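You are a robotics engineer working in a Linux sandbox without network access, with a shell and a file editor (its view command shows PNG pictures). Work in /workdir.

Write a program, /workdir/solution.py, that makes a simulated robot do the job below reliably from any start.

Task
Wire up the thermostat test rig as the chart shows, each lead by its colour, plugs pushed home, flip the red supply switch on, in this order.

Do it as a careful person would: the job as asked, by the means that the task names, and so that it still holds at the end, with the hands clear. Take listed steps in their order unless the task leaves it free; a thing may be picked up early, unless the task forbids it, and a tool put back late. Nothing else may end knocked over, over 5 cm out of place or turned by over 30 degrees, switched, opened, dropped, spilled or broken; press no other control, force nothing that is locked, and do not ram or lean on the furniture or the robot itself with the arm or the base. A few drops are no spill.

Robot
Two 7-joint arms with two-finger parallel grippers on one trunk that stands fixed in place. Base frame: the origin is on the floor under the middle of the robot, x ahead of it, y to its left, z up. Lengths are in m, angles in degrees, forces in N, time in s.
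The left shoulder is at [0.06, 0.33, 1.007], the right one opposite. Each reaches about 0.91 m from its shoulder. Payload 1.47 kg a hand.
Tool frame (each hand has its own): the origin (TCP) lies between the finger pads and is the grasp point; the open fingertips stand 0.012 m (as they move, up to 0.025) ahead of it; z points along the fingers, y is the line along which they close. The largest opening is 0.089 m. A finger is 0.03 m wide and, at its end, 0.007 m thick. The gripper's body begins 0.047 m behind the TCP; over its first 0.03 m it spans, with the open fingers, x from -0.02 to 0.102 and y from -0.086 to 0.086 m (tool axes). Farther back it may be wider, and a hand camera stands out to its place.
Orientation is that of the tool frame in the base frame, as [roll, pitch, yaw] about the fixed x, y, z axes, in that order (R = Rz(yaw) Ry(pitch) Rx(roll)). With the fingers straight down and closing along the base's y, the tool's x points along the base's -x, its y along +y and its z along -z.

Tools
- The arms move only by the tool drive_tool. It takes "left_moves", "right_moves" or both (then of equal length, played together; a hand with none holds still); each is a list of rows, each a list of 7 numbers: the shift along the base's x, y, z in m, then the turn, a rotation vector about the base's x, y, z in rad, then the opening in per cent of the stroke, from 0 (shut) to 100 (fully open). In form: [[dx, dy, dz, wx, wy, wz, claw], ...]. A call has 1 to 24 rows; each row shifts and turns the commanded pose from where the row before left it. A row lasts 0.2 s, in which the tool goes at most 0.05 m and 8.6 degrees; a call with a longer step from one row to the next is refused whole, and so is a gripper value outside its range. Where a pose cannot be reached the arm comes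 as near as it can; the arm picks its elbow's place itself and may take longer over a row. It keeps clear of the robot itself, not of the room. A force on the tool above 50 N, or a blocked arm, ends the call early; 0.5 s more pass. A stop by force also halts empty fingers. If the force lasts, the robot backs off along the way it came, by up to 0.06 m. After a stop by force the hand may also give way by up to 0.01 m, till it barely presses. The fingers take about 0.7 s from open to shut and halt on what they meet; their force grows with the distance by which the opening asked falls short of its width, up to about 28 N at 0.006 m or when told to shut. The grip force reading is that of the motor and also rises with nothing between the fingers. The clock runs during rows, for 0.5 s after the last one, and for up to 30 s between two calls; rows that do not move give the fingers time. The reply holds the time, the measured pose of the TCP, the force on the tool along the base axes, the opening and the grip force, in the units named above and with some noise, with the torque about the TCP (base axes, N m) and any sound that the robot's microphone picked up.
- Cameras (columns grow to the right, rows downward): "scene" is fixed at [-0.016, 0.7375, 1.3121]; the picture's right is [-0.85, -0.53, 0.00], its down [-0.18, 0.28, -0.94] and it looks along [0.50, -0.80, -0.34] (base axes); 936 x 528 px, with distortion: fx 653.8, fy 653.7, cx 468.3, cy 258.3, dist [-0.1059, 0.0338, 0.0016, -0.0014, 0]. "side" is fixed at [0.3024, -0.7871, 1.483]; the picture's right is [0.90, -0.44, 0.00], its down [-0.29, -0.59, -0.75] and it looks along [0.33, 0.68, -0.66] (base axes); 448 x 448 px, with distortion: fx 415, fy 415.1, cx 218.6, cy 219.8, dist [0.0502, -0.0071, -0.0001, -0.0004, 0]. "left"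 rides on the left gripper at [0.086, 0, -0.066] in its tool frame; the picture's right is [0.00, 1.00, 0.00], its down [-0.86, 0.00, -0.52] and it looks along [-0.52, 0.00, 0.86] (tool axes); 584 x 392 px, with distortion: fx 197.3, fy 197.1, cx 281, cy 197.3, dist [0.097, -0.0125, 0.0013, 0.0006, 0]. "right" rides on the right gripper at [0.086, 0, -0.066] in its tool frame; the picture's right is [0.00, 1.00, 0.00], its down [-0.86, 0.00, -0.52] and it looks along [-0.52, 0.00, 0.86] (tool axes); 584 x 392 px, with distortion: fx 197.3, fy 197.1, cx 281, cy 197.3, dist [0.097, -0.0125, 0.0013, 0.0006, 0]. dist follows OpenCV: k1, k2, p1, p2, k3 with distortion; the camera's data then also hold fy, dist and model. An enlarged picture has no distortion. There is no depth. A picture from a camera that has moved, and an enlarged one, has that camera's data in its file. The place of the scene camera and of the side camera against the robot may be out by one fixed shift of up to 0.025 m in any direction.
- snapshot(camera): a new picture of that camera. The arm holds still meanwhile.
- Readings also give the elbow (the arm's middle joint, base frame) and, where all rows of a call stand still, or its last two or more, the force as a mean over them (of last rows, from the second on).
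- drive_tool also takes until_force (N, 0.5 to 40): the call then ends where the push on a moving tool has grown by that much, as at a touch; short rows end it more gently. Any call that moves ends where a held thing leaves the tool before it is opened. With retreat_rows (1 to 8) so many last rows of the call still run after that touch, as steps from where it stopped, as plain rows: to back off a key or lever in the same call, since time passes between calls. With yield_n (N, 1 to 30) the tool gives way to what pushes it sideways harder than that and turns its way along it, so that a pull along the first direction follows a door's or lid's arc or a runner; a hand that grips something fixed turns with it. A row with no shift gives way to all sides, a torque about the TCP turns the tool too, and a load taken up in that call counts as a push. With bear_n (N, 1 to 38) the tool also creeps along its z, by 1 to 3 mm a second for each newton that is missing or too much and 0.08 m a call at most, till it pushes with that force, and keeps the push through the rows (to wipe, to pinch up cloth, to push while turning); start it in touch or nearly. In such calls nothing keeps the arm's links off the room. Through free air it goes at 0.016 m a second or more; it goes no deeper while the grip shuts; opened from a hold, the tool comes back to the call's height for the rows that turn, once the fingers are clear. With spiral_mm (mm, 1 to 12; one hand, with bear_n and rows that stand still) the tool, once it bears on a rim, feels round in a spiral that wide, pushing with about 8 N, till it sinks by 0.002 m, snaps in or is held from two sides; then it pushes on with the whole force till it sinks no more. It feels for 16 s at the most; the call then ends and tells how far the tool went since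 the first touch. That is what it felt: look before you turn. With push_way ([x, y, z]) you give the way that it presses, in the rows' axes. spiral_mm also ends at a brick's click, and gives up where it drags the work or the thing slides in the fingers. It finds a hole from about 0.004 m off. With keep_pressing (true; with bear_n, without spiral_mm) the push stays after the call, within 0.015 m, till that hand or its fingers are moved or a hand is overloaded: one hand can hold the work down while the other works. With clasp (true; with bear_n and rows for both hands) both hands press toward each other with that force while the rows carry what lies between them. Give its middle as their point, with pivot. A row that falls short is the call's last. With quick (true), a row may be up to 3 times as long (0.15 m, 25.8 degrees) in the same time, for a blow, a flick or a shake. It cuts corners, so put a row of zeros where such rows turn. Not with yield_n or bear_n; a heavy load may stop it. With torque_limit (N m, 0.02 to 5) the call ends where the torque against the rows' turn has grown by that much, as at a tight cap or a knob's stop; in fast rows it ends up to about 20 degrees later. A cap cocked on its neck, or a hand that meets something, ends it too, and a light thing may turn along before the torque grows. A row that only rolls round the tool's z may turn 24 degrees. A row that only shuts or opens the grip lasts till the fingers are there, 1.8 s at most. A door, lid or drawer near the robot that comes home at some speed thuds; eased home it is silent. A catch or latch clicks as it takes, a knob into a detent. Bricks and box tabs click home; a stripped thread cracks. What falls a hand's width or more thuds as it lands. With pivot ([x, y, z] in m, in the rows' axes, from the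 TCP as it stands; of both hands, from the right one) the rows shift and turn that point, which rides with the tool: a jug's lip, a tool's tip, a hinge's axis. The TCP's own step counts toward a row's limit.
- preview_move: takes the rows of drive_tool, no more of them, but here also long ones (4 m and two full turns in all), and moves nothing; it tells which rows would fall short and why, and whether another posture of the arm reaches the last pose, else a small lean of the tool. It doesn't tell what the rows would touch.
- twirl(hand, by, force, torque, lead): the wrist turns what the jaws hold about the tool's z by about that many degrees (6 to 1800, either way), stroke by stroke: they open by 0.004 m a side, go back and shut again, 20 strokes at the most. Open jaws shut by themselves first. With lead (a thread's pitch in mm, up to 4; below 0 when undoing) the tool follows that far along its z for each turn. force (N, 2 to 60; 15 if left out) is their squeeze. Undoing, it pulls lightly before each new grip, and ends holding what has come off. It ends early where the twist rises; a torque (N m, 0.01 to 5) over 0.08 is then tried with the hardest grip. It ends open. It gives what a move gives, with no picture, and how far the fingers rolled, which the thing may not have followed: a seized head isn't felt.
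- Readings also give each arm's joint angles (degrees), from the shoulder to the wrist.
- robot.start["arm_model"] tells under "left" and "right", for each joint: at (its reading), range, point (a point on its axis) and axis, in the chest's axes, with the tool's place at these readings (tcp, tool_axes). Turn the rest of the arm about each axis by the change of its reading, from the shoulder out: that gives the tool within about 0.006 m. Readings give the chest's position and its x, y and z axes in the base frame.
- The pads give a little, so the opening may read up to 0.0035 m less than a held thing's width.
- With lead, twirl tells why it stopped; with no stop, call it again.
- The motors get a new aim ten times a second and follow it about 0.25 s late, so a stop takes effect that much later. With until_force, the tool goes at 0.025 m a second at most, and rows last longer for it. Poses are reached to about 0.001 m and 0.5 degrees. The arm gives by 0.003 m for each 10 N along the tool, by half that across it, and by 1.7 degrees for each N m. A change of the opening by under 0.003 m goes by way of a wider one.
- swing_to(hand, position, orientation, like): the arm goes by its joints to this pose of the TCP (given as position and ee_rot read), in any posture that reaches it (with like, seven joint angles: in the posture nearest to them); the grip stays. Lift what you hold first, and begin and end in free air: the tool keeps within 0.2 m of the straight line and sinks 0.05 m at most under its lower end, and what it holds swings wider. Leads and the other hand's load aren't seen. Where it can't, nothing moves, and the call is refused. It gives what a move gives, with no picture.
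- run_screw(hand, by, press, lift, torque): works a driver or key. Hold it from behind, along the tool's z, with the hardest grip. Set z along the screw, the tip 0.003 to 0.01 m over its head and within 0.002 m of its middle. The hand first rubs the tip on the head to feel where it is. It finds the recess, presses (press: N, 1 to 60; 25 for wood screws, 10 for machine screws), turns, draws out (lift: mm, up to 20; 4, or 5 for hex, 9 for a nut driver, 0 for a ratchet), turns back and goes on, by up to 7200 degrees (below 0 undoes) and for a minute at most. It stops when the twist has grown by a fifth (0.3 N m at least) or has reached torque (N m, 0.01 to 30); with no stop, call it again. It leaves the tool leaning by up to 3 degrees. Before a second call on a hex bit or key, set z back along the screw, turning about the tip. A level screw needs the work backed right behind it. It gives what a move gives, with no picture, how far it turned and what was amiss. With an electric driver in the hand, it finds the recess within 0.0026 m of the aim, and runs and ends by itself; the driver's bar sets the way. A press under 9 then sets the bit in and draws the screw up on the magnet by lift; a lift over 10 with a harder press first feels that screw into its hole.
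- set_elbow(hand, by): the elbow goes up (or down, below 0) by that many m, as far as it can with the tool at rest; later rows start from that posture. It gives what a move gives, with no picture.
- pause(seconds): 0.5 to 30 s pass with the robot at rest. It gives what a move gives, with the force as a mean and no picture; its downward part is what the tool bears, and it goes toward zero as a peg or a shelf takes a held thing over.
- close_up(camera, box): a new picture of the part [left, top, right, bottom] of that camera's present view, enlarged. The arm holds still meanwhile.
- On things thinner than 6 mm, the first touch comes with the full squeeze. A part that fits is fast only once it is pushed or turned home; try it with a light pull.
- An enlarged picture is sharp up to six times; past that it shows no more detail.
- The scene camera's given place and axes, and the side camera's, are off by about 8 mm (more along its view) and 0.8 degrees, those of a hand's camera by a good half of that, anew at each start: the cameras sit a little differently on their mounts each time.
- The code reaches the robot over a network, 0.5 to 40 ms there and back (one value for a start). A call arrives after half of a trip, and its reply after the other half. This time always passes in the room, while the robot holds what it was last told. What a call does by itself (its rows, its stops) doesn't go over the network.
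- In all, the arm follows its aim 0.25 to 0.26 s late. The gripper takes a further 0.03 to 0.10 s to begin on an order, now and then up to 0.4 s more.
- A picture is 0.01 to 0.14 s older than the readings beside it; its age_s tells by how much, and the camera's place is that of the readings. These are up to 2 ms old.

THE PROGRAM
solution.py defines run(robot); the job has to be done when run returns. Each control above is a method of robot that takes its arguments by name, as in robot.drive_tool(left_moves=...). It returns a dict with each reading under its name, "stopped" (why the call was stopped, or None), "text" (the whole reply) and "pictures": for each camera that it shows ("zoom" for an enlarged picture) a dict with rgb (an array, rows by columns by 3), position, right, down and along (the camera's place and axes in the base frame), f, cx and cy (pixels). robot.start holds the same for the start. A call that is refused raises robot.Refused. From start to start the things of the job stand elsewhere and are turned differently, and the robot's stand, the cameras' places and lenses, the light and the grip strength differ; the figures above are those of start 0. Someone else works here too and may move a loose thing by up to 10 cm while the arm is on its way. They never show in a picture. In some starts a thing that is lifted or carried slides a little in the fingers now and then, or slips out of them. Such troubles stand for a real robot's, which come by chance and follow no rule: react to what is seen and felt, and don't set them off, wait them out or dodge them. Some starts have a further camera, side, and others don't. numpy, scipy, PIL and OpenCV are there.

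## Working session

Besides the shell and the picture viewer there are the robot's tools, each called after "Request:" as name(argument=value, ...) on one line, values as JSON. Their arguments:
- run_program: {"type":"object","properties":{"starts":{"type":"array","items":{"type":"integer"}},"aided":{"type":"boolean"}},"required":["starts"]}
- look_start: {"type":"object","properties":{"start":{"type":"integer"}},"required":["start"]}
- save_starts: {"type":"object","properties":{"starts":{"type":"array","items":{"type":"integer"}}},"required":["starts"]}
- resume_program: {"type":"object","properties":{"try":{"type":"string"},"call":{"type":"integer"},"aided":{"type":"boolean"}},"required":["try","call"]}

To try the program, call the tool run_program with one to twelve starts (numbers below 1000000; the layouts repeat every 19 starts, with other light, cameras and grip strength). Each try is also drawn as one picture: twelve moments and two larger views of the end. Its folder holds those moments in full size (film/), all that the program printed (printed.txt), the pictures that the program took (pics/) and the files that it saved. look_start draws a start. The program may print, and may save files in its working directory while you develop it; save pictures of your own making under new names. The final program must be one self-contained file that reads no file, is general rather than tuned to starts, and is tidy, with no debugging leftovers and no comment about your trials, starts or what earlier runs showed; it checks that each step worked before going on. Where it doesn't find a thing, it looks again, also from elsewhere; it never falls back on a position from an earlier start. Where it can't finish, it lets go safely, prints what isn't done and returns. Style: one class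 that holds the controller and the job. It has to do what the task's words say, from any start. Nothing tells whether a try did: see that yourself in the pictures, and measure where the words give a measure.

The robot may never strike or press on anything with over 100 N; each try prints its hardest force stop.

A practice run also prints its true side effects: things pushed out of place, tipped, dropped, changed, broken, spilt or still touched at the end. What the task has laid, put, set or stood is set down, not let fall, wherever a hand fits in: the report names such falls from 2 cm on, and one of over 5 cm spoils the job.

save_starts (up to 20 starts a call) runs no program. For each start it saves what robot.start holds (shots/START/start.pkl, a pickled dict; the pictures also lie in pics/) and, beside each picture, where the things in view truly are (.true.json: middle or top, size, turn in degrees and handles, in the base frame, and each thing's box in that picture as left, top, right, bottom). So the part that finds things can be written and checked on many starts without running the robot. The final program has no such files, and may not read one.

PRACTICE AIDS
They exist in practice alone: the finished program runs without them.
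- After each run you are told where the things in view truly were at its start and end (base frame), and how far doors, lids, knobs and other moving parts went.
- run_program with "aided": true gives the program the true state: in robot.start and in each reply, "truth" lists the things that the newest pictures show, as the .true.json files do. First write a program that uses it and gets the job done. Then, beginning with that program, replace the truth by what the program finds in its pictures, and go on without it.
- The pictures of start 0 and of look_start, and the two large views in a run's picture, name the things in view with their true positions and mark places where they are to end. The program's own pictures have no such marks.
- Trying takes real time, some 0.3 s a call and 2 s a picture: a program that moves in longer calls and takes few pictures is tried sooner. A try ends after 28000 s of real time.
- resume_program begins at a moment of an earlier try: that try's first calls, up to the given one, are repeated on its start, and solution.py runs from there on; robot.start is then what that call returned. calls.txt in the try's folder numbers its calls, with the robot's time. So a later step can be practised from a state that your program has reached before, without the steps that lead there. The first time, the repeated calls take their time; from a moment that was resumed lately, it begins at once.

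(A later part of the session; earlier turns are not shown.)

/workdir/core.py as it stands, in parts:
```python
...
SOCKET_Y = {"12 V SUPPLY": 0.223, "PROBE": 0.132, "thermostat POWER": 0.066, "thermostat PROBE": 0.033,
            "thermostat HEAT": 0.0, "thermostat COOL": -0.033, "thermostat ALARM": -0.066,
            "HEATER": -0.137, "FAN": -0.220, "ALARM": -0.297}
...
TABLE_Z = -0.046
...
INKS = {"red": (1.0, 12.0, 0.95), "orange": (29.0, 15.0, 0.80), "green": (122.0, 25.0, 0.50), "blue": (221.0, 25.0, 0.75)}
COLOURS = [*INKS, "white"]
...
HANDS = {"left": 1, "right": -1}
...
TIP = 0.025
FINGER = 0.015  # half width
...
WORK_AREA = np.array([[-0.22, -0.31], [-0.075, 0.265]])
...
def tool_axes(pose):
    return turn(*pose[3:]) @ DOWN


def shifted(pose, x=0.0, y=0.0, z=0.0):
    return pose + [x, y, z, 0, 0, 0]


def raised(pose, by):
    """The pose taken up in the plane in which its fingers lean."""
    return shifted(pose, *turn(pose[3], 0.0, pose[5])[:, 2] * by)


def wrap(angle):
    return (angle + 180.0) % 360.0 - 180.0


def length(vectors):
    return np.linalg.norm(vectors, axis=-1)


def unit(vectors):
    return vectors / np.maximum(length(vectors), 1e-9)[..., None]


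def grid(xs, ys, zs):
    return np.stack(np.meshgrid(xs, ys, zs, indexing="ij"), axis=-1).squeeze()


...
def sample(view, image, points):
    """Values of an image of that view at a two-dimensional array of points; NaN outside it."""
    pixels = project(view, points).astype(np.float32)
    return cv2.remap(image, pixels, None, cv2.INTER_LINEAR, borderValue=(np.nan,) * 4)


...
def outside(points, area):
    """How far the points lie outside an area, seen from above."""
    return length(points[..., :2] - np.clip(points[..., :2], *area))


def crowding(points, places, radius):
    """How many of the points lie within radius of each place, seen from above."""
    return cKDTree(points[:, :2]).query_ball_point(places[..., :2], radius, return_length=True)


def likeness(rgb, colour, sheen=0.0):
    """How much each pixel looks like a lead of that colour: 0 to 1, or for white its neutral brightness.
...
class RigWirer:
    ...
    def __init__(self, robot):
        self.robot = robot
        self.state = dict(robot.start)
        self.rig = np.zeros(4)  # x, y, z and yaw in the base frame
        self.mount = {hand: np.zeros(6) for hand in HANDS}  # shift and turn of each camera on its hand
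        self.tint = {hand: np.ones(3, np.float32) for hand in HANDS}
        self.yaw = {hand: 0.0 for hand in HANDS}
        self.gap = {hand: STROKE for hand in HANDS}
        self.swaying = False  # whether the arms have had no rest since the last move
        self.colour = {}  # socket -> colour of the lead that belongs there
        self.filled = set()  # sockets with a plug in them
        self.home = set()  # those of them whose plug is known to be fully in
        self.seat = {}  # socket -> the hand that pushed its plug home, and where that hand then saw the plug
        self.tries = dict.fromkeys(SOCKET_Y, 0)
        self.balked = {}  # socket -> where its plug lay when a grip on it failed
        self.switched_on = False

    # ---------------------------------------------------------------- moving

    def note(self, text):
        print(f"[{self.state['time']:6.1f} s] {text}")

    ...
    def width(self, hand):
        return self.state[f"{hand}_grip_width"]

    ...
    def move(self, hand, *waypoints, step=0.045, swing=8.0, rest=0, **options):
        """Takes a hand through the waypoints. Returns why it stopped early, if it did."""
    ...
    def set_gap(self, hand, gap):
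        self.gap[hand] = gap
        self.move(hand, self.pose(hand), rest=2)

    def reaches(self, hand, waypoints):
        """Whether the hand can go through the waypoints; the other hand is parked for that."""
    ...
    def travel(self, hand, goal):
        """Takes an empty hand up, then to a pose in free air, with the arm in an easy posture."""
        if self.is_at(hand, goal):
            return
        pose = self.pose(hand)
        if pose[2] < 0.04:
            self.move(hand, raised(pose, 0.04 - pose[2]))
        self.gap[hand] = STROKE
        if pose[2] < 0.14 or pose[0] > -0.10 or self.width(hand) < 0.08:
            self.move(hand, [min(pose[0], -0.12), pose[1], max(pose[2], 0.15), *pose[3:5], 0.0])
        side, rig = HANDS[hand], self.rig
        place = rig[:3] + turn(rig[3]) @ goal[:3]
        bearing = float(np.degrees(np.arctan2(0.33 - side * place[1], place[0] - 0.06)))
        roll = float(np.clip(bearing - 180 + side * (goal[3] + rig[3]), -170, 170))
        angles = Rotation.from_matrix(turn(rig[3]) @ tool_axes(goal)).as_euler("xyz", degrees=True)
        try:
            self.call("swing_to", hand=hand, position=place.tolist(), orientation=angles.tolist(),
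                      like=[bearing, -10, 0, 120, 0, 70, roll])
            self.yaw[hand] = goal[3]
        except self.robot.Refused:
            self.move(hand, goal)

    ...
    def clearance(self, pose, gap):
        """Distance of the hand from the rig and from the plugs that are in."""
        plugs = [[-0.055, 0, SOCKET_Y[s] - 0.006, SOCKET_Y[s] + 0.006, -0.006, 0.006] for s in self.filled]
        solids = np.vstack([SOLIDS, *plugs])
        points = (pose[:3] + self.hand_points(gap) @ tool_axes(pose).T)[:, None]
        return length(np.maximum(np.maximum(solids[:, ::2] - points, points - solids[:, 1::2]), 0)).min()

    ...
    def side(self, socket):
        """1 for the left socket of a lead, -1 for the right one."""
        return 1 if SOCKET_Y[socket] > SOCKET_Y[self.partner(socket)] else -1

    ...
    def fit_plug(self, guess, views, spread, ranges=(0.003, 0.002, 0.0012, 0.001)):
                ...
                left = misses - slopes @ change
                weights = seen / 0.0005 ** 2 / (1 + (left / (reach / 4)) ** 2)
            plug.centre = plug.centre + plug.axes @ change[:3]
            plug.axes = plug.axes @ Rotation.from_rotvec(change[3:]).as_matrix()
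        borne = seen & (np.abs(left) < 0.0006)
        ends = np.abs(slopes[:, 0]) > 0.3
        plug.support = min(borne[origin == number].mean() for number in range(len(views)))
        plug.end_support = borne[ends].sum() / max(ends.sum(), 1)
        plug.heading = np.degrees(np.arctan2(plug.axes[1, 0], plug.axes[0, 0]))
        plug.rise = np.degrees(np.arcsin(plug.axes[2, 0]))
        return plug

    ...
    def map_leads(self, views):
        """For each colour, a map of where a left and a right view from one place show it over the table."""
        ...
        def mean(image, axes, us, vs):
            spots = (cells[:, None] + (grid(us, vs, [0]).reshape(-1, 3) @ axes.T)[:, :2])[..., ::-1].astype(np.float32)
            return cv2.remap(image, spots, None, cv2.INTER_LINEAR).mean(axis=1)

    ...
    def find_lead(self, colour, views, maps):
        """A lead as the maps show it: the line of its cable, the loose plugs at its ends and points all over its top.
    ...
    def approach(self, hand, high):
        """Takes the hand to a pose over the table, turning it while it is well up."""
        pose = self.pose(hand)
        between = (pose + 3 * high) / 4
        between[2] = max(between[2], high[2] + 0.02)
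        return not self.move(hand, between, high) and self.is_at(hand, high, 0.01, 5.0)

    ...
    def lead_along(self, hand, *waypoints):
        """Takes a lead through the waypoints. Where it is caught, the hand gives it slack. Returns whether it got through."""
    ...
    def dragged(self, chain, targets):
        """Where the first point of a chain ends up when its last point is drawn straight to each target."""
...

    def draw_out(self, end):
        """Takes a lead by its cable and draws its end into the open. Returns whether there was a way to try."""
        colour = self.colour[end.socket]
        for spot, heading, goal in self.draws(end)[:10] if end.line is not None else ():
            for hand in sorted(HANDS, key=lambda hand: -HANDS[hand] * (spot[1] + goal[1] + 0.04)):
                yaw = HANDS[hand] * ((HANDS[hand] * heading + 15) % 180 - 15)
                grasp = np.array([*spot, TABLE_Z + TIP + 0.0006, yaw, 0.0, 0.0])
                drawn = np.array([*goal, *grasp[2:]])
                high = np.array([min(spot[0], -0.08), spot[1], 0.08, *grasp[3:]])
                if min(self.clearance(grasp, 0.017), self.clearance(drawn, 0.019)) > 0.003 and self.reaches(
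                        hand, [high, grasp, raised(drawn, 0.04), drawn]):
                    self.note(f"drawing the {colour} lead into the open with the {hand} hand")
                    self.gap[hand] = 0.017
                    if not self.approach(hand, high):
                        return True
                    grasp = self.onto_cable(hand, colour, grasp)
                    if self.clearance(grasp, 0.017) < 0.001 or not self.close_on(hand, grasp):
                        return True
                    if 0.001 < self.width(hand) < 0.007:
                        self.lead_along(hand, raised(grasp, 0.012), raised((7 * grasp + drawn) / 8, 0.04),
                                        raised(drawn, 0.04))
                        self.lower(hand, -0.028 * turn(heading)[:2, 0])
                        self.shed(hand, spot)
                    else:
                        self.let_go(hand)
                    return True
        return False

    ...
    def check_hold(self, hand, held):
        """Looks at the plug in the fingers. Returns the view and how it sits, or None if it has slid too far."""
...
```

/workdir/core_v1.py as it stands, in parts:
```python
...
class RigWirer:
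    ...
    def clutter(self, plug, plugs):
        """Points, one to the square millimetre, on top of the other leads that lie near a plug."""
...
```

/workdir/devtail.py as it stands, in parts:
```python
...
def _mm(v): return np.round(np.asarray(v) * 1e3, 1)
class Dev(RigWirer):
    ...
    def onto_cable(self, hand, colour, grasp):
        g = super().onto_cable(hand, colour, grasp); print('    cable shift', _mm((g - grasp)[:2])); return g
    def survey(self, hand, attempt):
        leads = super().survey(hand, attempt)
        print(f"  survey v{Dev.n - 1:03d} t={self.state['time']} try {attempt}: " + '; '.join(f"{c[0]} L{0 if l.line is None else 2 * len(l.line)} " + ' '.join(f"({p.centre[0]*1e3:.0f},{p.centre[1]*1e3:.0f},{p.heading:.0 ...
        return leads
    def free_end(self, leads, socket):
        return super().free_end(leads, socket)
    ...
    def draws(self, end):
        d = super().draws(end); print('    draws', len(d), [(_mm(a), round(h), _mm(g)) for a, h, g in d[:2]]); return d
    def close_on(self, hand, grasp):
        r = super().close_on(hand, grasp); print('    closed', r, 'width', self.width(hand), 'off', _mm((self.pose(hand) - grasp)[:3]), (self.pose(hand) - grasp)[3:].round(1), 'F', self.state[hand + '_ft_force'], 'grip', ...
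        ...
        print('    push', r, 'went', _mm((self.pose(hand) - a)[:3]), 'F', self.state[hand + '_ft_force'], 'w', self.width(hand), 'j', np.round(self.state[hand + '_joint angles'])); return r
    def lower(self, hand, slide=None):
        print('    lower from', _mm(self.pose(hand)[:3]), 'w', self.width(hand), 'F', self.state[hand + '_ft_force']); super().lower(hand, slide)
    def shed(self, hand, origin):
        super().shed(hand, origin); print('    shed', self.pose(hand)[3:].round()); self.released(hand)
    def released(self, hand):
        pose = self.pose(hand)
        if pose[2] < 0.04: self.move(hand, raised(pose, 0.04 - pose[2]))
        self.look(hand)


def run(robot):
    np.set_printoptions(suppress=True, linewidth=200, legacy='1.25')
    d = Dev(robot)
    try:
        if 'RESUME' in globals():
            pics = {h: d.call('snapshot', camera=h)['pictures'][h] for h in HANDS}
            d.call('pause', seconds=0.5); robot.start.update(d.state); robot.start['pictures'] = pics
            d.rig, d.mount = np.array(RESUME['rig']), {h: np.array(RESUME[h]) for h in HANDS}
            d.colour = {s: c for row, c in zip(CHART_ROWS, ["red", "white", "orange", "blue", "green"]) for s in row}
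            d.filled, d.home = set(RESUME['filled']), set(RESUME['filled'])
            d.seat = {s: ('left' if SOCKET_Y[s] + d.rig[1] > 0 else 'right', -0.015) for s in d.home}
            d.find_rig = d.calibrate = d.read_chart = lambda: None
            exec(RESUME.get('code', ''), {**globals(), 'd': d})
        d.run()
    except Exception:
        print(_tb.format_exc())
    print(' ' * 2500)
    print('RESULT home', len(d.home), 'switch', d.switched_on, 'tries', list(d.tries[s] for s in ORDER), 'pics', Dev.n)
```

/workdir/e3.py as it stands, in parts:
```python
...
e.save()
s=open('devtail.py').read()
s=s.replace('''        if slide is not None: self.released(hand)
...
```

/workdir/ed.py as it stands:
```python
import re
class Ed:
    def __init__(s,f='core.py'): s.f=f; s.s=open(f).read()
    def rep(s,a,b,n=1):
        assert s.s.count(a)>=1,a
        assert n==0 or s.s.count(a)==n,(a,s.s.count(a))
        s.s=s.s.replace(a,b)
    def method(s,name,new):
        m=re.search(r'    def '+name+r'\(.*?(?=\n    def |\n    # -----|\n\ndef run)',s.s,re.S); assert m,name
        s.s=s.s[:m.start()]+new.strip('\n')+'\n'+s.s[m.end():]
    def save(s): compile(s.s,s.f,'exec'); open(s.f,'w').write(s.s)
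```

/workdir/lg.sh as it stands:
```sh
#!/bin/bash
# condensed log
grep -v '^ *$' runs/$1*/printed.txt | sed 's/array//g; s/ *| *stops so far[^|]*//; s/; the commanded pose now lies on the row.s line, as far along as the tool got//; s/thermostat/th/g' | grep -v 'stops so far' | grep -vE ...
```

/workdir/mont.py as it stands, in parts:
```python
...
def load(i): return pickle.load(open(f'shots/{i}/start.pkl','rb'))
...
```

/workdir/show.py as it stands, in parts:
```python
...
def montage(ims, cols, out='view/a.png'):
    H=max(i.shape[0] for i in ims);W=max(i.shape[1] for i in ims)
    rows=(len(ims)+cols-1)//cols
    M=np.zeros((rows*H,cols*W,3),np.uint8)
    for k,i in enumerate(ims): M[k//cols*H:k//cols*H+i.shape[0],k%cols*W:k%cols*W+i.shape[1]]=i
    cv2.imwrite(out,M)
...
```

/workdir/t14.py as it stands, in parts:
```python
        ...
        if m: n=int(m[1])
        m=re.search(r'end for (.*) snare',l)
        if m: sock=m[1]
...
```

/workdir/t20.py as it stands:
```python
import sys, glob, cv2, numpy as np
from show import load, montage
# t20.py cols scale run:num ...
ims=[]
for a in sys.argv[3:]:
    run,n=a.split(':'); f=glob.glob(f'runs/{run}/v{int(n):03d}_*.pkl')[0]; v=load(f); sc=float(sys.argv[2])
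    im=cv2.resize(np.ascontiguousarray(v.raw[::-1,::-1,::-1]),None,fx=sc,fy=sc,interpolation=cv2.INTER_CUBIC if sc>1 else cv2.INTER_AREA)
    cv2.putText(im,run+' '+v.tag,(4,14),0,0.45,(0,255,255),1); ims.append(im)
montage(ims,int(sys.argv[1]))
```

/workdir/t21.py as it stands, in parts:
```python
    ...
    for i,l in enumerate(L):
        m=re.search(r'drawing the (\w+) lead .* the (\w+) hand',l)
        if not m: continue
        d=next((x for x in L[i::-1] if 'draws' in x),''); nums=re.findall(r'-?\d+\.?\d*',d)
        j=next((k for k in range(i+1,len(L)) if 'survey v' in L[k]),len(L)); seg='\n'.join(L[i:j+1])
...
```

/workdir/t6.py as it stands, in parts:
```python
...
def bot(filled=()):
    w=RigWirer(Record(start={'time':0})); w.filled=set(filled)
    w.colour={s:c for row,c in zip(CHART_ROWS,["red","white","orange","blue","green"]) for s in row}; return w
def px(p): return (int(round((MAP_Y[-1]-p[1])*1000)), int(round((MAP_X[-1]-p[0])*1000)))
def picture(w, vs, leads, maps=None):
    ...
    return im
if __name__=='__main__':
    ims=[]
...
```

```bash
cd /workdir; cat > e5.py <<'E'
from ed import Ed
e=Ed()
e.rep('''def grid(xs, ys, zs):''','''def bearing(vectors):
    return np.degrees(np.arctan2(vectors[..., 1], vectors[..., 0]))


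def grid(xs, ys, zs):''')
e.rep('''        bearing = float(np.degrees(np.arctan2(0.33 - side * place[1], place[0] - 0.06)))
        roll = float(np.clip(bearing - 180 + side * (goal[3] + rig[3]), -170, 170))''','''        inward = float(bearing(np.array([place[0] - 0.06, 0.33 - side * place[1]])))
        roll = float(np.clip(inward - 180 + side * (goal[3] + rig[3]), -170, 170))''')
e.rep("like=[bearing, -10,","like=[inward, -10,")
e.rep("plug.heading = np.degrees(np.arctan2(plug.axes[1, 0], plug.axes[0, 0]))","plug.heading = bearing(plug.axes[:, 0])")
e.rep('''        self.switched_on = False

''','''        self.barred = []  # places where a grip on a cable failed
        self.switched_on = False

''')
e.method('lower','''
    def lower(self, hand, gap=0.019):
        """Lowers what the hand holds till it, or the fingers, touch the table, and lets go."""
        pose = self.pose(hand)
        tips = pose[:3] + grid([-FINGER, FINGER], [-0.018, 0.018], [TIP]).reshape(-1, 3) @ tool_axes(pose).T
        self.move(hand, shifted(pose, z=TABLE_Z + 0.001 - tips[:, 2].min()), step=0.004, until_force=4)
        self.let_go(hand, gap)
''')
e.method('let_go','''
    def let_go(self, hand, gap=0.019):
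        """Opens the fingers a little and takes them up and away."""
        self.set_gap(hand, gap)
        self.move(hand, shifted(raised(self.pose(hand), 0.024), x=-0.004), step=0.008)
''')
e.method('draws','''
    def keeps_aside(self, tether, pulls):
        """Whether each pull on a tether's first point leaves all of it to one side; else it curls round a finger."""
        points, ways = tether[1:] - tether[0], unit(pulls)
        along, aside = points @ ways.T, points @ (ways[:, ::-1] * [-1, 1]).T
        passed = along < length(pulls) + 0.02
        return ~(passed & (aside * np.sign(aside[-1]) < 0.3 * along - 0.015)).any(axis=0)

    def draws(self, end):
        """Ways to bring a lead's end into the open, the best first.

        Each has the spot at which the cable is taken, its heading there, the goal to which it is drawn and
        the turn by which the fingers stay in the middle of its bend.
        """
        line, found = end.line[:, :2], []
        targets = grid(*(np.linspace(*WORK_AREA[:, i], count) for i, count in enumerate((9, 30))), [0])
        targets = targets.reshape(-1, 3)[:, :2]
        high = end.clutter[end.clutter[:, 2] > TABLE_Z + 0.03][::8, :2]
        links, tethers = length(np.diff(end.line, axis=0)), line[-1] - targets
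        for i in range(25, len(line) - 25, 5):
            spot, chord = line[i], line[i + 8] - line[i - 8]
            if (end.line[i, 2] > TABLE_Z + 0.014 or length(chord) < 0.029 or 0.002 * i < end.snare + 0.02
                    or end.shown[i - 3:i + 4].mean() < 0.5 or outside(spot, WORK_AREA) > 0.045
                    or any(length(spot - place) < 0.025 for place in self.barred)):
                continue
            pulls, slack = targets - spot, links[i:].sum() - length(tethers)
            usable = ((unit(pulls) @ unit(chord) > 0.1) & (length(pulls) > 0.03) & self.keeps_aside(line[i::5], pulls)
                      & ((slack > 0.025 + 0.00035 * np.abs(wrap(bearing(tethers) - bearing(chord)))) | (not end.tied)))
            if not usable.any():
                continue
            goals, pulls = targets[usable], pulls[usable]
            plugs = self.dragged(line[i % 10:i + 1:10], goals)
            share = np.clip((high - spot) @ pulls.T / length(pulls) ** 2, 0, 1)
            in_way = (length(high[:, None] - spot - share[..., None] * pulls) < 0.02).any(axis=0)
            beyond = self.side(end.socket) * (plugs[:, 1] - SOCKET_Y[end.socket])
            cost = (crowding(end.clutter, spot, 0.017) / 25.0 + crowding(end.clutter, plugs, 0.023) / 60.0
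                    + crowding(end.clutter, goals, 0.025) / 200.0 + 6.0 * in_way + 3.0 * length(pulls)
                    + 100 * outside(plugs, WORK_AREA) + 30 * np.maximum(beyond, 0) * (end.snare > 0)
                    + 80 * np.maximum(end.snare + 0.04 - length(plugs - line[0]), 0) + 6.0 * slack[usable] * end.tied)
            goal = goals[cost.argmin()]
            middle = bearing(unit(line[-1] - goal) + unit(goal - line[i - 20]))
            found.append(Record(cost=cost.min(), spot=spot, heading=bearing(chord), goal=goal,
                                turn=wrap(middle - bearing(chord))))
        return sorted(found, key=lambda draw: draw.cost)
''')
e.method('shed','''
    def shed(self, hand, origin):
        """Takes the open fingers up and, tips first, back toward where a draw began: a bend that clings drops off."""
        pose = self.pose(hand)
        way = origin - pose[:2]
        step = way * min(0.5, 0.07 / length(way))
        ahead, aside = unit(way) @ turn(pose[3])[:2, :2]
        for tilt in (40, 25, 0):
            tipped = np.array([*(pose[:2] + step), 0.055, pose[3], tilt * ahead, tilt * aside])
            if self.clearance(tipped, self.gap[hand]) > 0.01 and self.reaches(hand, [tipped]):
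                self.move(hand, shifted(pose, *step / 4, 0.045 - pose[2]), tipped, shifted(tipped, z=0.03),
                          step=0.012, swing=5.0)
                return

    def draw(self, hand, colour, way):
        """Grips a cable and draws it along a way: a pose high up, the grasp and the pose where it is laid down."""
        high, grasp, drawn = way
        self.note(f"drawing the {colour} lead into the open with the {hand} hand")
        self.gap[hand] = 0.017
        if not self.approach(hand, high):
            return False
        grasp = self.onto_cable(hand, colour, grasp)
        if self.clearance(grasp, 0.017) < 0.001 or not self.close_on(hand, grasp):
            return False
        if not 0.001 < self.width(hand) < 0.007:
            self.let_go(hand)
            return False
        self.lead_along(hand, raised(grasp, 0.012), raised((7 * grasp + drawn) / 8, 0.04), raised(drawn, 0.04))
        self.lower(hand, 0.028)
        self.shed(hand, grasp[:2])
        return True
''')
e.method('draw_out','''
    def draw_out(self, end):
        """Takes a lead by its cable and draws its end into the open. Returns whether there was a way to try."""
        for draw in self.draws(end)[:10] if end.line is not None else ():
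            for hand in sorted(HANDS, key=lambda hand: -HANDS[hand] * (draw.spot[1] + draw.goal[1] + 0.04)):
                yaw = HANDS[hand] * ((HANDS[hand] * (draw.heading + draw.turn / 2) + 15) % 180 - 15) - draw.turn / 2
                grasp = np.array([*draw.spot, TABLE_Z + TIP + 0.0006, yaw, 0.0, 0.0])
                drawn = np.array([*draw.goal, grasp[2], yaw + draw.turn, 0.0, 0.0])
                high = np.array([min(grasp[0], -0.08), grasp[1], 0.08, *grasp[3:]])
                if min(self.clearance(grasp, 0.017), self.clearance(drawn, 0.028)) > 0.003 and self.reaches(
                        hand, [high, grasp, raised(drawn, 0.04), drawn]):
                    if not self.draw(hand, self.colour[end.socket], (high, grasp, drawn)):
                        self.barred.append(draw.spot)
                    return True
        return False
''')
e.save()
d=Ed('devtail.py')
d.rep("[(_mm(a), round(h), _mm(g)) for a, h, g in d[:2]]","[(_mm(x.spot), round(x.heading), _mm(x.goal), round(x.turn), round(x.cost, 1)) for x in d[:2]]")
d.rep("def lower(self, hand, slide=None):","def lower(self, hand, gap=0.019):"); d.rep("super().lower(hand, slide)","super().lower(hand, gap)")
d.save()
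E
python3 e5.py
cat > t22.py <<'E'
import sys,re
from t6 import *
from multiprocessing import Pool
def events(pat):
    for f in sorted(glob.glob(f'runs/{pat}/printed.txt')):
        L=open(f).read().split('\n'); run=f.split('/')[1]
        for i,l in enumerate(L):
            if 'drawing the' not in l: continue
            sv=next(x for x in L[i::-1] if 'survey v' in x); n=int(re.search(r'v(\d+)',sv).group(1))
            ns=[int(g.split('/')[-1][1:4]) for g in sorted(glob.glob(f'runs/{run}/v*_survey.pkl'))][::2]
            n=max(k for k in ns if k<=n)
            s=re.search(r'end for (.*) snare',next(x for x in L[i::-1] if 'end for' in x)).group(1)
            nums=[float(x) for x in re.findall(r'-?\d+\.?\d*',next(x for x in L[i::-1] if 'draws' in x))]
            yield run,n,s,nums[1:6]
def do(ev):
    run,n,s,old=ev
    vs=[load(glob.glob(f'runs/{run}/v{k:03d}_*.pkl')[0]) for k in (n,n+1)]; w=bot(vs[0].filled); w.tint={h:vs[0].tint for h in HANDS}
    maps=w.map_leads(vs); leads={c:w.find_lead(c,vs,maps) for c in COLOURS}; e=w.free_end(leads,s); d=w.draws(e)
    im=picture(w,vs,leads); cv2.putText(im,f'{run} {n} {s}',(4,24),0,0.8,(0,0,0),2)
    cv2.arrowedLine(im,px(np.array(old[:2])/1e3),px(np.array(old[3:5])/1e3),(90,90,90),1,tipLength=0.05)
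    if d:
        x=d[0]; cv2.arrowedLine(im,px(x.spot),px(x.goal),(255,0,255),2,tipLength=0.05)
        h=turn(x.heading+x.turn)[:2,0]*0.015; cv2.line(im,px(x.goal-h),px(x.goal+h),(0,0,0),3)
        i=np.argmin(length(e.line[:,:2]-x.spot)); cv2.circle(im,px(w.dragged(e.line[i%10:i+1:10,:2],x.goal[None])[0]),8,(255,0,255),2)
    return cv2.resize(im,None,fx=0.6,fy=0.6,interpolation=cv2.INTER_AREA), f"{run} {n} {s} snare {e.snare:.2f} old {old} new {len(d)} "+(f"{(d[0].spot*1e3).round()} {(d[0].goal*1e3).round()} turn {d[0].turn:.0f} cost {d[0].cost:.1f}" if d else 'NONE')
if __name__=='__main__':
    ev=[e for p in sys.argv[1:] for e in events(p)]; ev=[e for k,e in enumerate(ev) if k==0 or e[2:]!=ev[k-1][2:]]
    with Pool(4) as P: R=P.map(do,ev)
    montage([r[0] for r in R],4)
    for r in R:
        if 'NONE' in r[1]: print(r[1])
    print(len(R))
E
nproc; time python3 t22.py '022*' '018*'
```

```text
2
46
real	1m44.113s
user	3m3.811s
sys	0m13.865s
```

View /workdir/view/a.png

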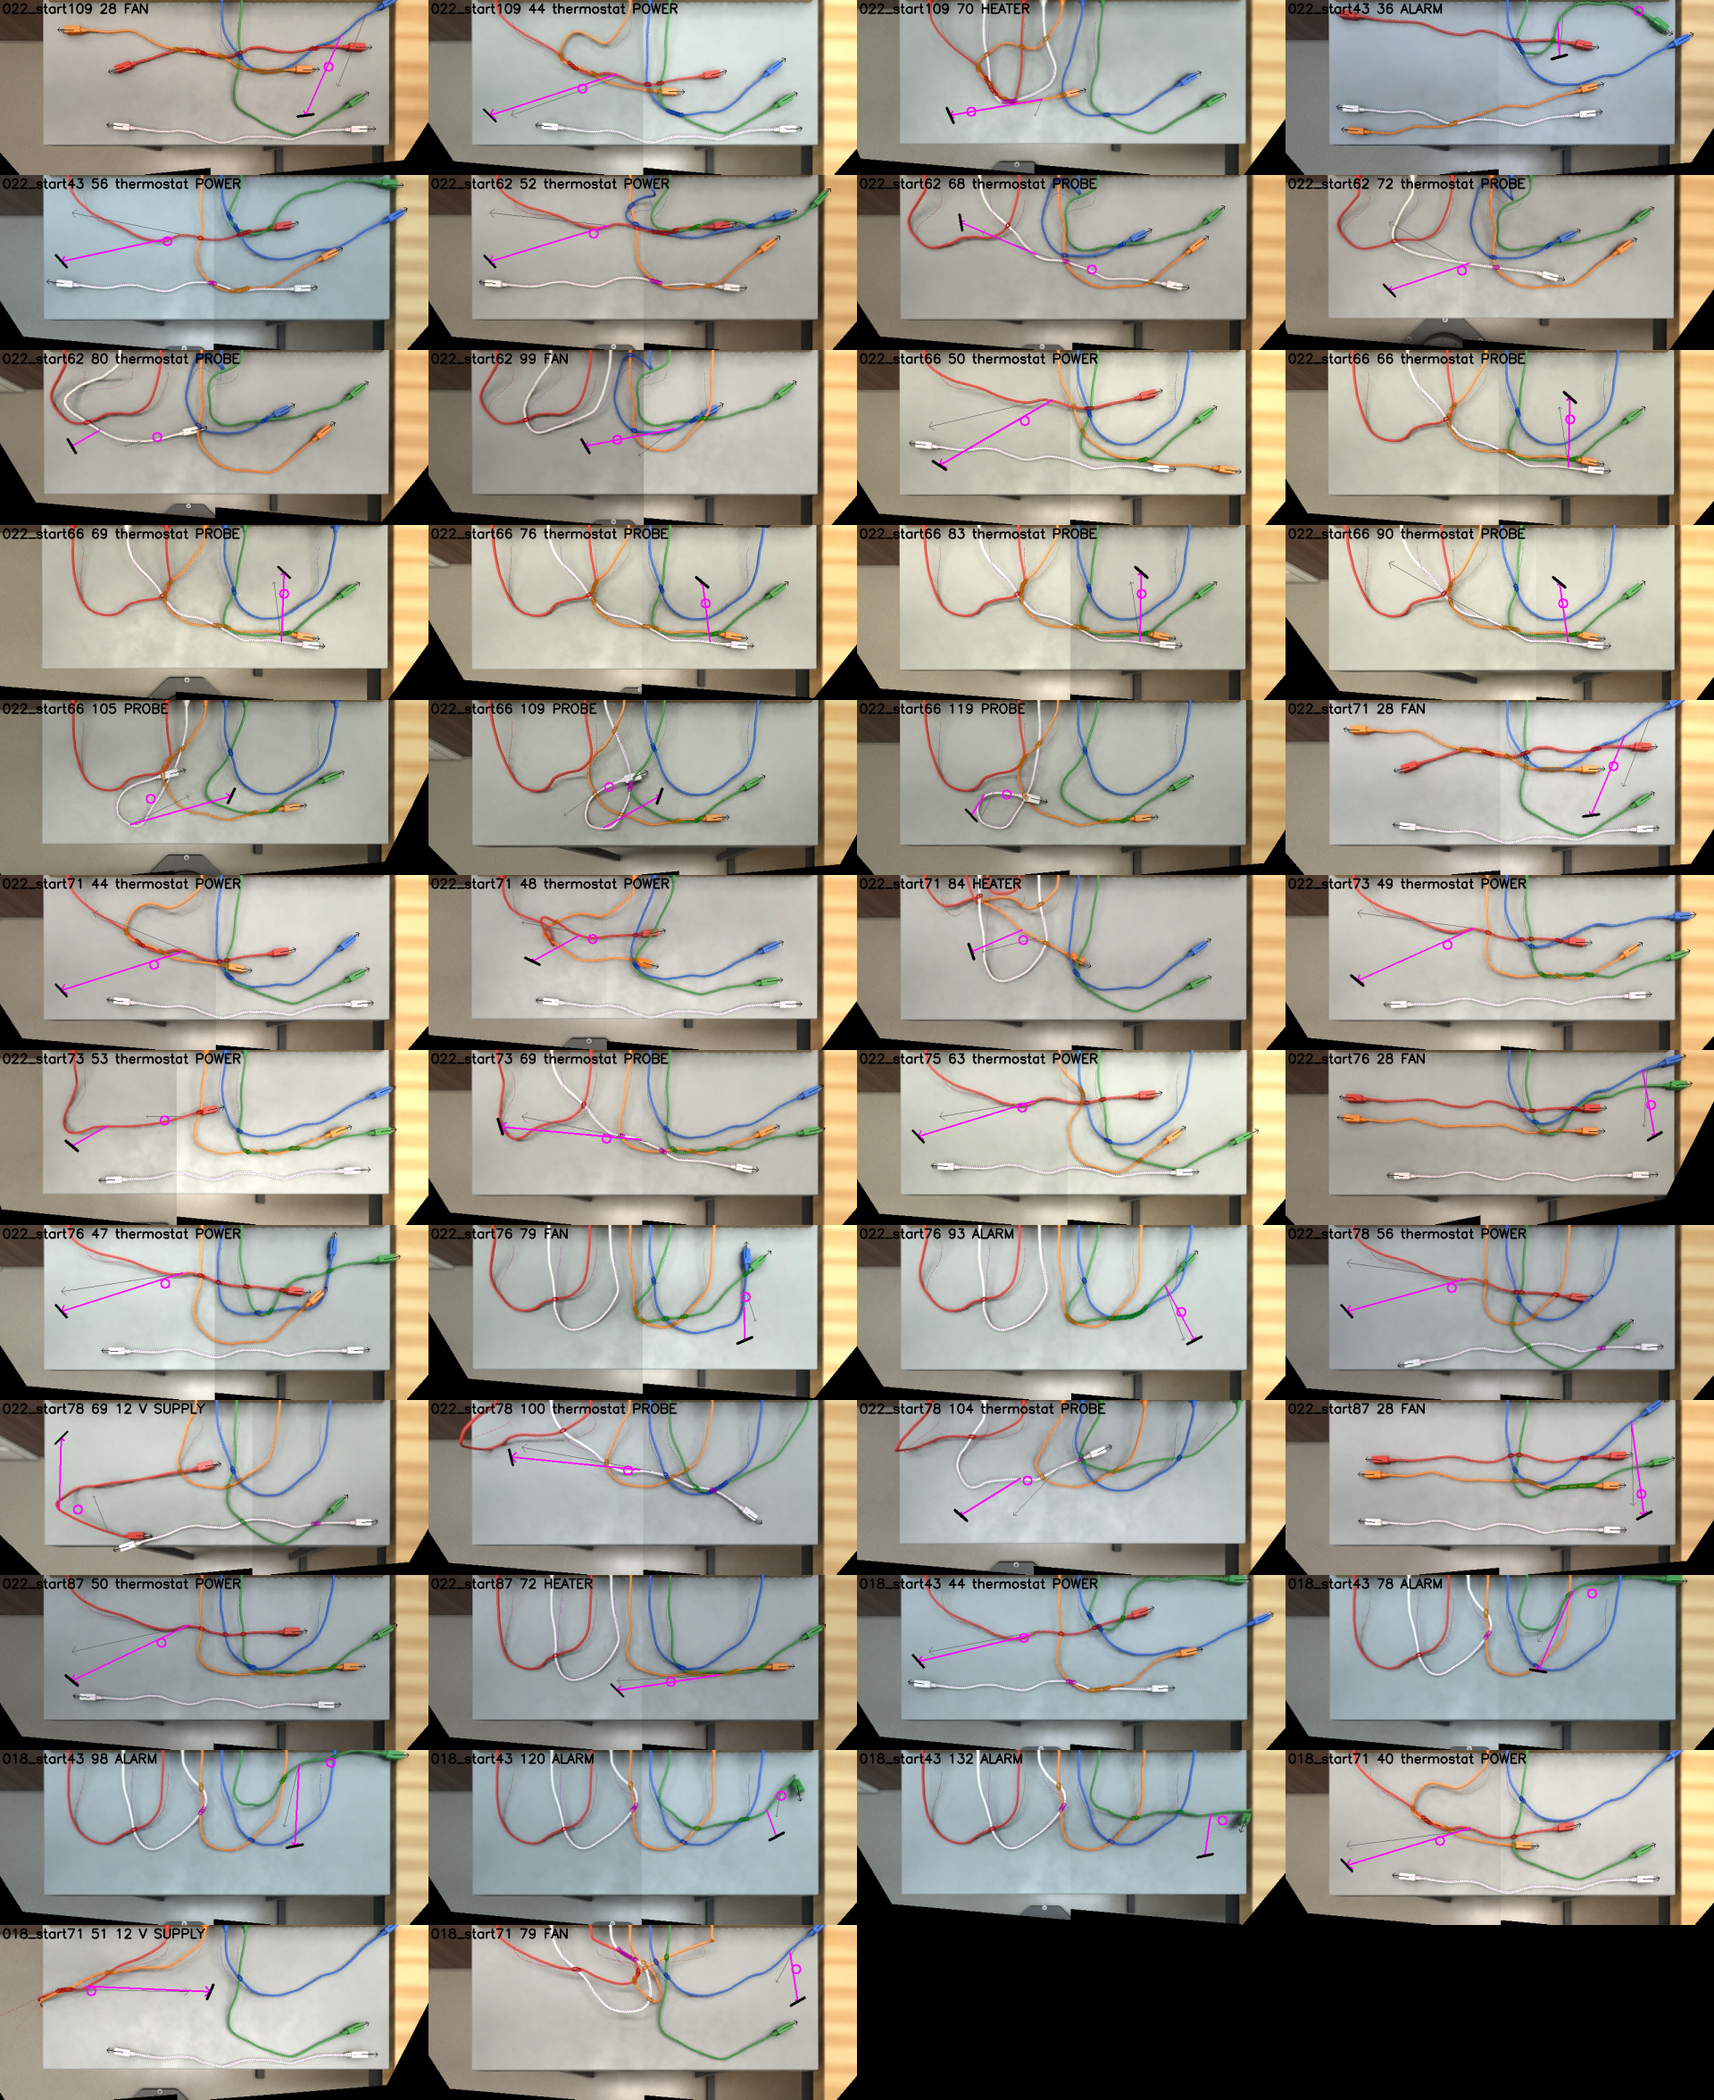

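```bash
cd /workdir; for r in 010_start5 013_start22 013_start24 013_start33 015_start52 018_start43 018_start71 022_start66; do echo "== $r"; ./lg.sh $r 'mouth|chart|grips|plan to|FORCE|closed' 135 | grep -B1 -A3 "push False" | sed 's/ j \[.*//' | head -9; done
cat > t23.py <<'E'
import glob,pickle,numpy as np
from core import *
from show import load
out=[]
for f in sorted(glob.glob('runs/0[12]*/v*check_hold.pkl')):
    try: v=load(f); ft=pickle.load(open(f[:-4]+'.fit','rb'))['fit']
    except Exception as e: continue
    ahead=ft['centre']+grid(np.arange(0.018,0.044,0.001),[-0.003,0,0.003],[0.003])@ft['axes'].T
    s={c:np.nan_to_num(sample(v,likeness(v.rgb,c),ahead)).min(axis=1) for c in INKS}
    out.append((max((s[c].max(),c) for c in INKS if c!=ft['colour']), round(float(s[ft['colour']].max()),2) if ft['colour'] in s else 0,f))
out.sort(reverse=True); print(len(out))
for o in out[:8]: print(o)
print(sorted([(o[1],o[2]) for o in out])[-5:])
E
python3 t23.py
```

```text
== 010_start5
[ 949.4 s] pressing the plug in th HEAT home
    push False went [2.4 0.1 0.5] F [0.0, 0.4, -0.2] w 0.0122
     v104_seating orange at [-15.4   0.2  -0. ] shift [-0.4  0.2 -0. ] turn [1.8 0.1 0. ] rise -0.1 sup 1.00 1.00
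     v105_seating red at [-15.1  66.4  -0. ] shift [-0.1  0.4 -0. ] turn [-2.7  0.  -0.4] rise -0.0 sup 1.00 1.00
     v106_seating white at [-14.9  33.3   0. ] shift [0.1 0.3 0. ] turn [-0.7  0.   0.5] rise -0.0 sup 1.00 1.00
--
[ 996.0 s] pressing the plug in th HEAT home
    push False went [ 0.3 -0.   0.2] F [-2.3, 2.9, 0.1] w 0.0123
     v112_seating orange at [-16.8   0.1  -0. ] shift [-1.8  0.1 -0. ] turn [-0.   0.1  0.1] rise -0.1 sup 1.00 1.00
== 013_start22
     v066_check_hold white at [-44.7 131.7   0.2] shift [-0.  -0.5 -0.3] turn [-0.8 -2.8 -0.2] rise 2.8 sup 1.00 1.00
    push False went [ 3.2 -0.5  0.5] F [-1.1, -0.5, 0.3] w 0.0123
     v067_check_hold white at [-43.8 131.2  -0.5] shift [ 0.8 -0.7 -0.9] turn [-1.4 -3.4  0.2] rise 3.5 sup 0.99 1.00
    push False went [13.1  0.5 -2.6] F [1.4, -0.7, -2.5] w 0.0123
      >> 436.0 push heard: snap
    push True went [4.  0.2 0.3] F [-2.1, -0.8, -5.9] w 0.0123
     v068_seating white at [-15.7 131.5  -0. ] shift [-0.7 -0.5 -0. ] turn [2.1 0.1 0.7] rise -0.0 sup 1.00 1.00
== 013_start24
     v020_check_hold green at [-40.8 -66.6   2.2] shift [-0.4 -0.4  1.9] turn [ 0.9  1.6 -0.2] rise -1.5 sup 0.93 1.00
    push False went [ 7.9 -0.2  1.6] F [0.3, 0.9, 2.0] w 0.0123
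      >> 100.8 push heard: snap
    push True went [2.8 0.1 0. ] F [-6.2, 3.5, 5.4] w 0.0123
     v021_seating green at [-15.9 -65.8  -0. ] shift [-0.9  0.2 -0. ] turn [ 0.   0.1 -0.2] rise -0.1 sup 1.00 1.00
--
     v095_check_hold green at [ -39.6 -296.9    0.1] shift [ 0.9 -0.5 -0.4] turn [0.8 2.3 0. ] rise -2.5 sup 0.82 1.00
    push False went [1.8 0.3 0.4] F [0.4, 0.9, 1.7] w 0.0127
     v096_check_hold green at [ -39.9 -297.4   -0.1] shift [-0.1 -0.5  0.1] turn [ 0.8  2.  -0. ] rise -2.1 sup 0.82 1.00
== 013_start33
     v073_check_hold white at [-44.3 132.   -0.5] shift [ 0.4  0.1 -0. ] turn [ 0.9 -3.2  0.3] rise 3.6 sup 0.97 1.00
    push False went [10.8 -0.2 -1. ] F [0.1, -1.1, -3.3] w 0.0125
    push False went [ 1.4 -0.2  0.2] F [-1.0, -0.3, -2.9] w 0.0125
     v074_seating white at [-19.2 131.9   0. ] shift [-4.2 -0.1  0. ] turn [0.7 0.  0.5] rise -0.0 sup 1.00 1.00
     v075_seating white at [-18.9 131.5   0. ] shift [-3.9 -0.5  0. ] turn [0.6 0.  0.8] rise -0.0 sup 1.00 1.00
[ 557.4 s] pressing the plug in PROBE home
== 015_start52
[1157.6 s] pressing the plug in PROBE home
    push False went [0.3 0.4 0.1] F [-2.1, 1.5, 0.8] w 0.0124
     v176_seating white at [-15.5 132.6  -0. ] shift [-0.5  0.6 -0. ] turn [-1.8  0.  -0.9] rise -0.0 sup 1.00 1.00
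     v177_seating red at [-15.4  67.4  -0. ] shift [-0.4  1.4 -0. ] turn [-0.4  0.  -1.1] rise -0.0 sup 1.00 1.00
     v178_seating white at [-15.4  33.5  -0. ] shift [-0.4  0.5 -0. ] turn [-2.3  0.  -0.3] rise -0.0 sup 1.00 1.00
--
[1186.5 s] pressing the plug in PROBE home
    push False went [0.2 0.  0.2] F [-0.2, -0.6, 0.0] w 0.0126
     v186_seating white at [-15.6 133.4  -0. ] shift [-0.6  1.4 -0. ] turn [-1.   0.  -1.3] rise -0.0 sup 1.00 1.00
== 018_start43
     v117_check_hold green at [ -41.4 -295.8    0.1] shift [-0.9  1.2  0.5] turn [-1.5 -0.5  0.1] rise 0.4 sup 0.75 1.00
    push False went [6.5 0.9 0.4] F [-2.5, -1.6, 0.5] w 0.0122
     v118_check_hold green at [ -38.5 -297.    -1. ] shift [ 2.4 -0.3 -1.5] turn [2.5 0.5 0.1] rise -0.7 sup 0.85 1.00
    push False went [ 5.1 -1.4 -2.7] F [-1.3, -1.0, -1.2] w 0.0122
     v119_check_hold green at [ -41.1 -297.4    1.2] shift [-1.6 -0.5  1. ] turn [ 2.5 -0.4 -0.3] rise 0.4 sup 0.82 1.00
    push False went [ 2.5 -0.2 -0.6] F [-2.9, -0.9, 0.0] w 0.0122
[ 926.9 s] laying the green plug down for a new grip
    lower from [ -96.3 -299.7   31.2] w 0.0122 F [-0.4, 0.8, 0.3]
  survey v120 t=945.5 try 8: r L426 ; o L438 ; g L402 (-70,-309,-169); b L438 ; w L438 
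== 018_start71
     v065_check_hold white at [-43.4 131.5  -0.7] shift [ 1.1 -0.3 -0.9] turn [ 0.6 -2.6 -0.2] rise 2.5 sup 0.99 1.00
    push False went [12.3  0.5 -0.9] F [-0.6, -0.5, -0.7] w 0.0122
      >> 548.2 push heard: snap
    push True went [4.2 0.  0.6] F [-4.2, 0.6, 0.1] w 0.0122
     v066_seating white at [-15.3 132.1   0. ] shift [-0.3  0.1  0. ] turn [0.3 0.  0.2] rise -0.0 sup 1.00 1.00
--
[ 817.9 s] pressing the plug in th HEAT home
    push False went [ 2.  -0.5  0.4] F [-2.4, 0.4, 1.9] w 0.0125
     v098_seating orange at [-14.7   0.   -0. ] shift [ 0.3  0.  -0. ] turn [0.9 0.1 0.4] rise -0.1 sup 1.00 1.00
== 022_start66
     v102_check_hold white at [-45.6  32.6  -1.4] shift [-0.4 -0.1 -1.2] turn [0.4 1.5 0.1] rise -1.3 sup 0.99 1.00
    push False went [5.  0.8 0. ] F [0.2, -1.2, 1.5] w 0.0121
     v103_check_hold white at [-45.6  33.7  -0.7] shift [-0.5  0.3 -1. ] turn [-0.5  1.1  0.2] rise -0.5 sup 1.00 1.00
    push True went [17.9 -1.6  0.5] F [-2.1, -1.3, -0.4] w 0.0121
     v104_seating white at [-14.4  33.1   0. ] shift [0.6 0.1 0. ] turn [0.4 0.  0.1] rise -0.0 sup 1.00 1.00
--
     v127_check_hold white at [-43.1 131.7   1.6] shift [0.4 0.3 0.7] turn [ 0.6 -0.5  0.2] rise 0.5 sup 1.00 1.00
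    push False went [ 5.4  0.9 -0.5] F [-2.3, -0.8, -1.3] w 0.0124
     v128_check_hold white at [-41.9 132.2   0.6] shift [2.2 0.1 0.4] turn [ 0.2 -1.7  0.2] rise 1.5 sup 1.00 1.00
251
((np.float32(0.8881952), 'red'), 0, 'runs/022_start71/v062_check_hold.pkl')
((np.float32(0.49288368), 'blue'), 0.92, 'runs/022_start87/v058_check_hold.pkl')
((np.float32(0.36234215), 'red'), 0, 'runs/022_start62/v091_check_hold.pkl')
((np.float32(0.32605183), 'blue'), 0.77, 'runs/015_start38/v020_check_hold.pkl')
((np.float32(0.30667457), 'red'), 0.54, 'runs/018_start71/v093_check_hold.pkl')
((np.float32(0.29772142), 'red'), 1.0, 'runs/022_start62/v020_check_hold.pkl')
((np.float32(0.2516368), 'blue'), 0.95, 'runs/015_start36/v032_check_hold.pkl')
((np.float32(0.10438113), 'red'), 0.81, 'runs/015_start49/v020_check_hold.pkl')
[(1.0, 'runs/022_start62/v040_check_hold.pkl'), (1.0, 'runs/022_start62/v060_check_hold.pkl'), (1.0, 'runs/022_start71/v036_check_hold.pkl'), (1.0, 'runs/022_start73/v061_check_hold.pkl'), (1.0, 'runs/022_start75/v049_check_hold.pkl')]
```

```bash
cd /workdir; python3 t20.py 4 0.75 013_start33:73 013_start33:74 022_start87:58 022_start62:91 015_start38:20 018_start71:93 022_start62:20 018_start71:65
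```

```text
Traceback (most recent call last):
  File "/workdir/t20.py", line 6, in <module>
    run,n=a.split(':'); f=glob.glob(f'runs/{run}/v{int(n):03d}_*.pkl')[0]; v=load(f); sc=float(sys.argv[2])
                          ~~~~~~~~~~~~~~~~~~~~~~~~~~~~~~~~~~~~~~~~~~~~^^^
IndexError: list index out of range
```

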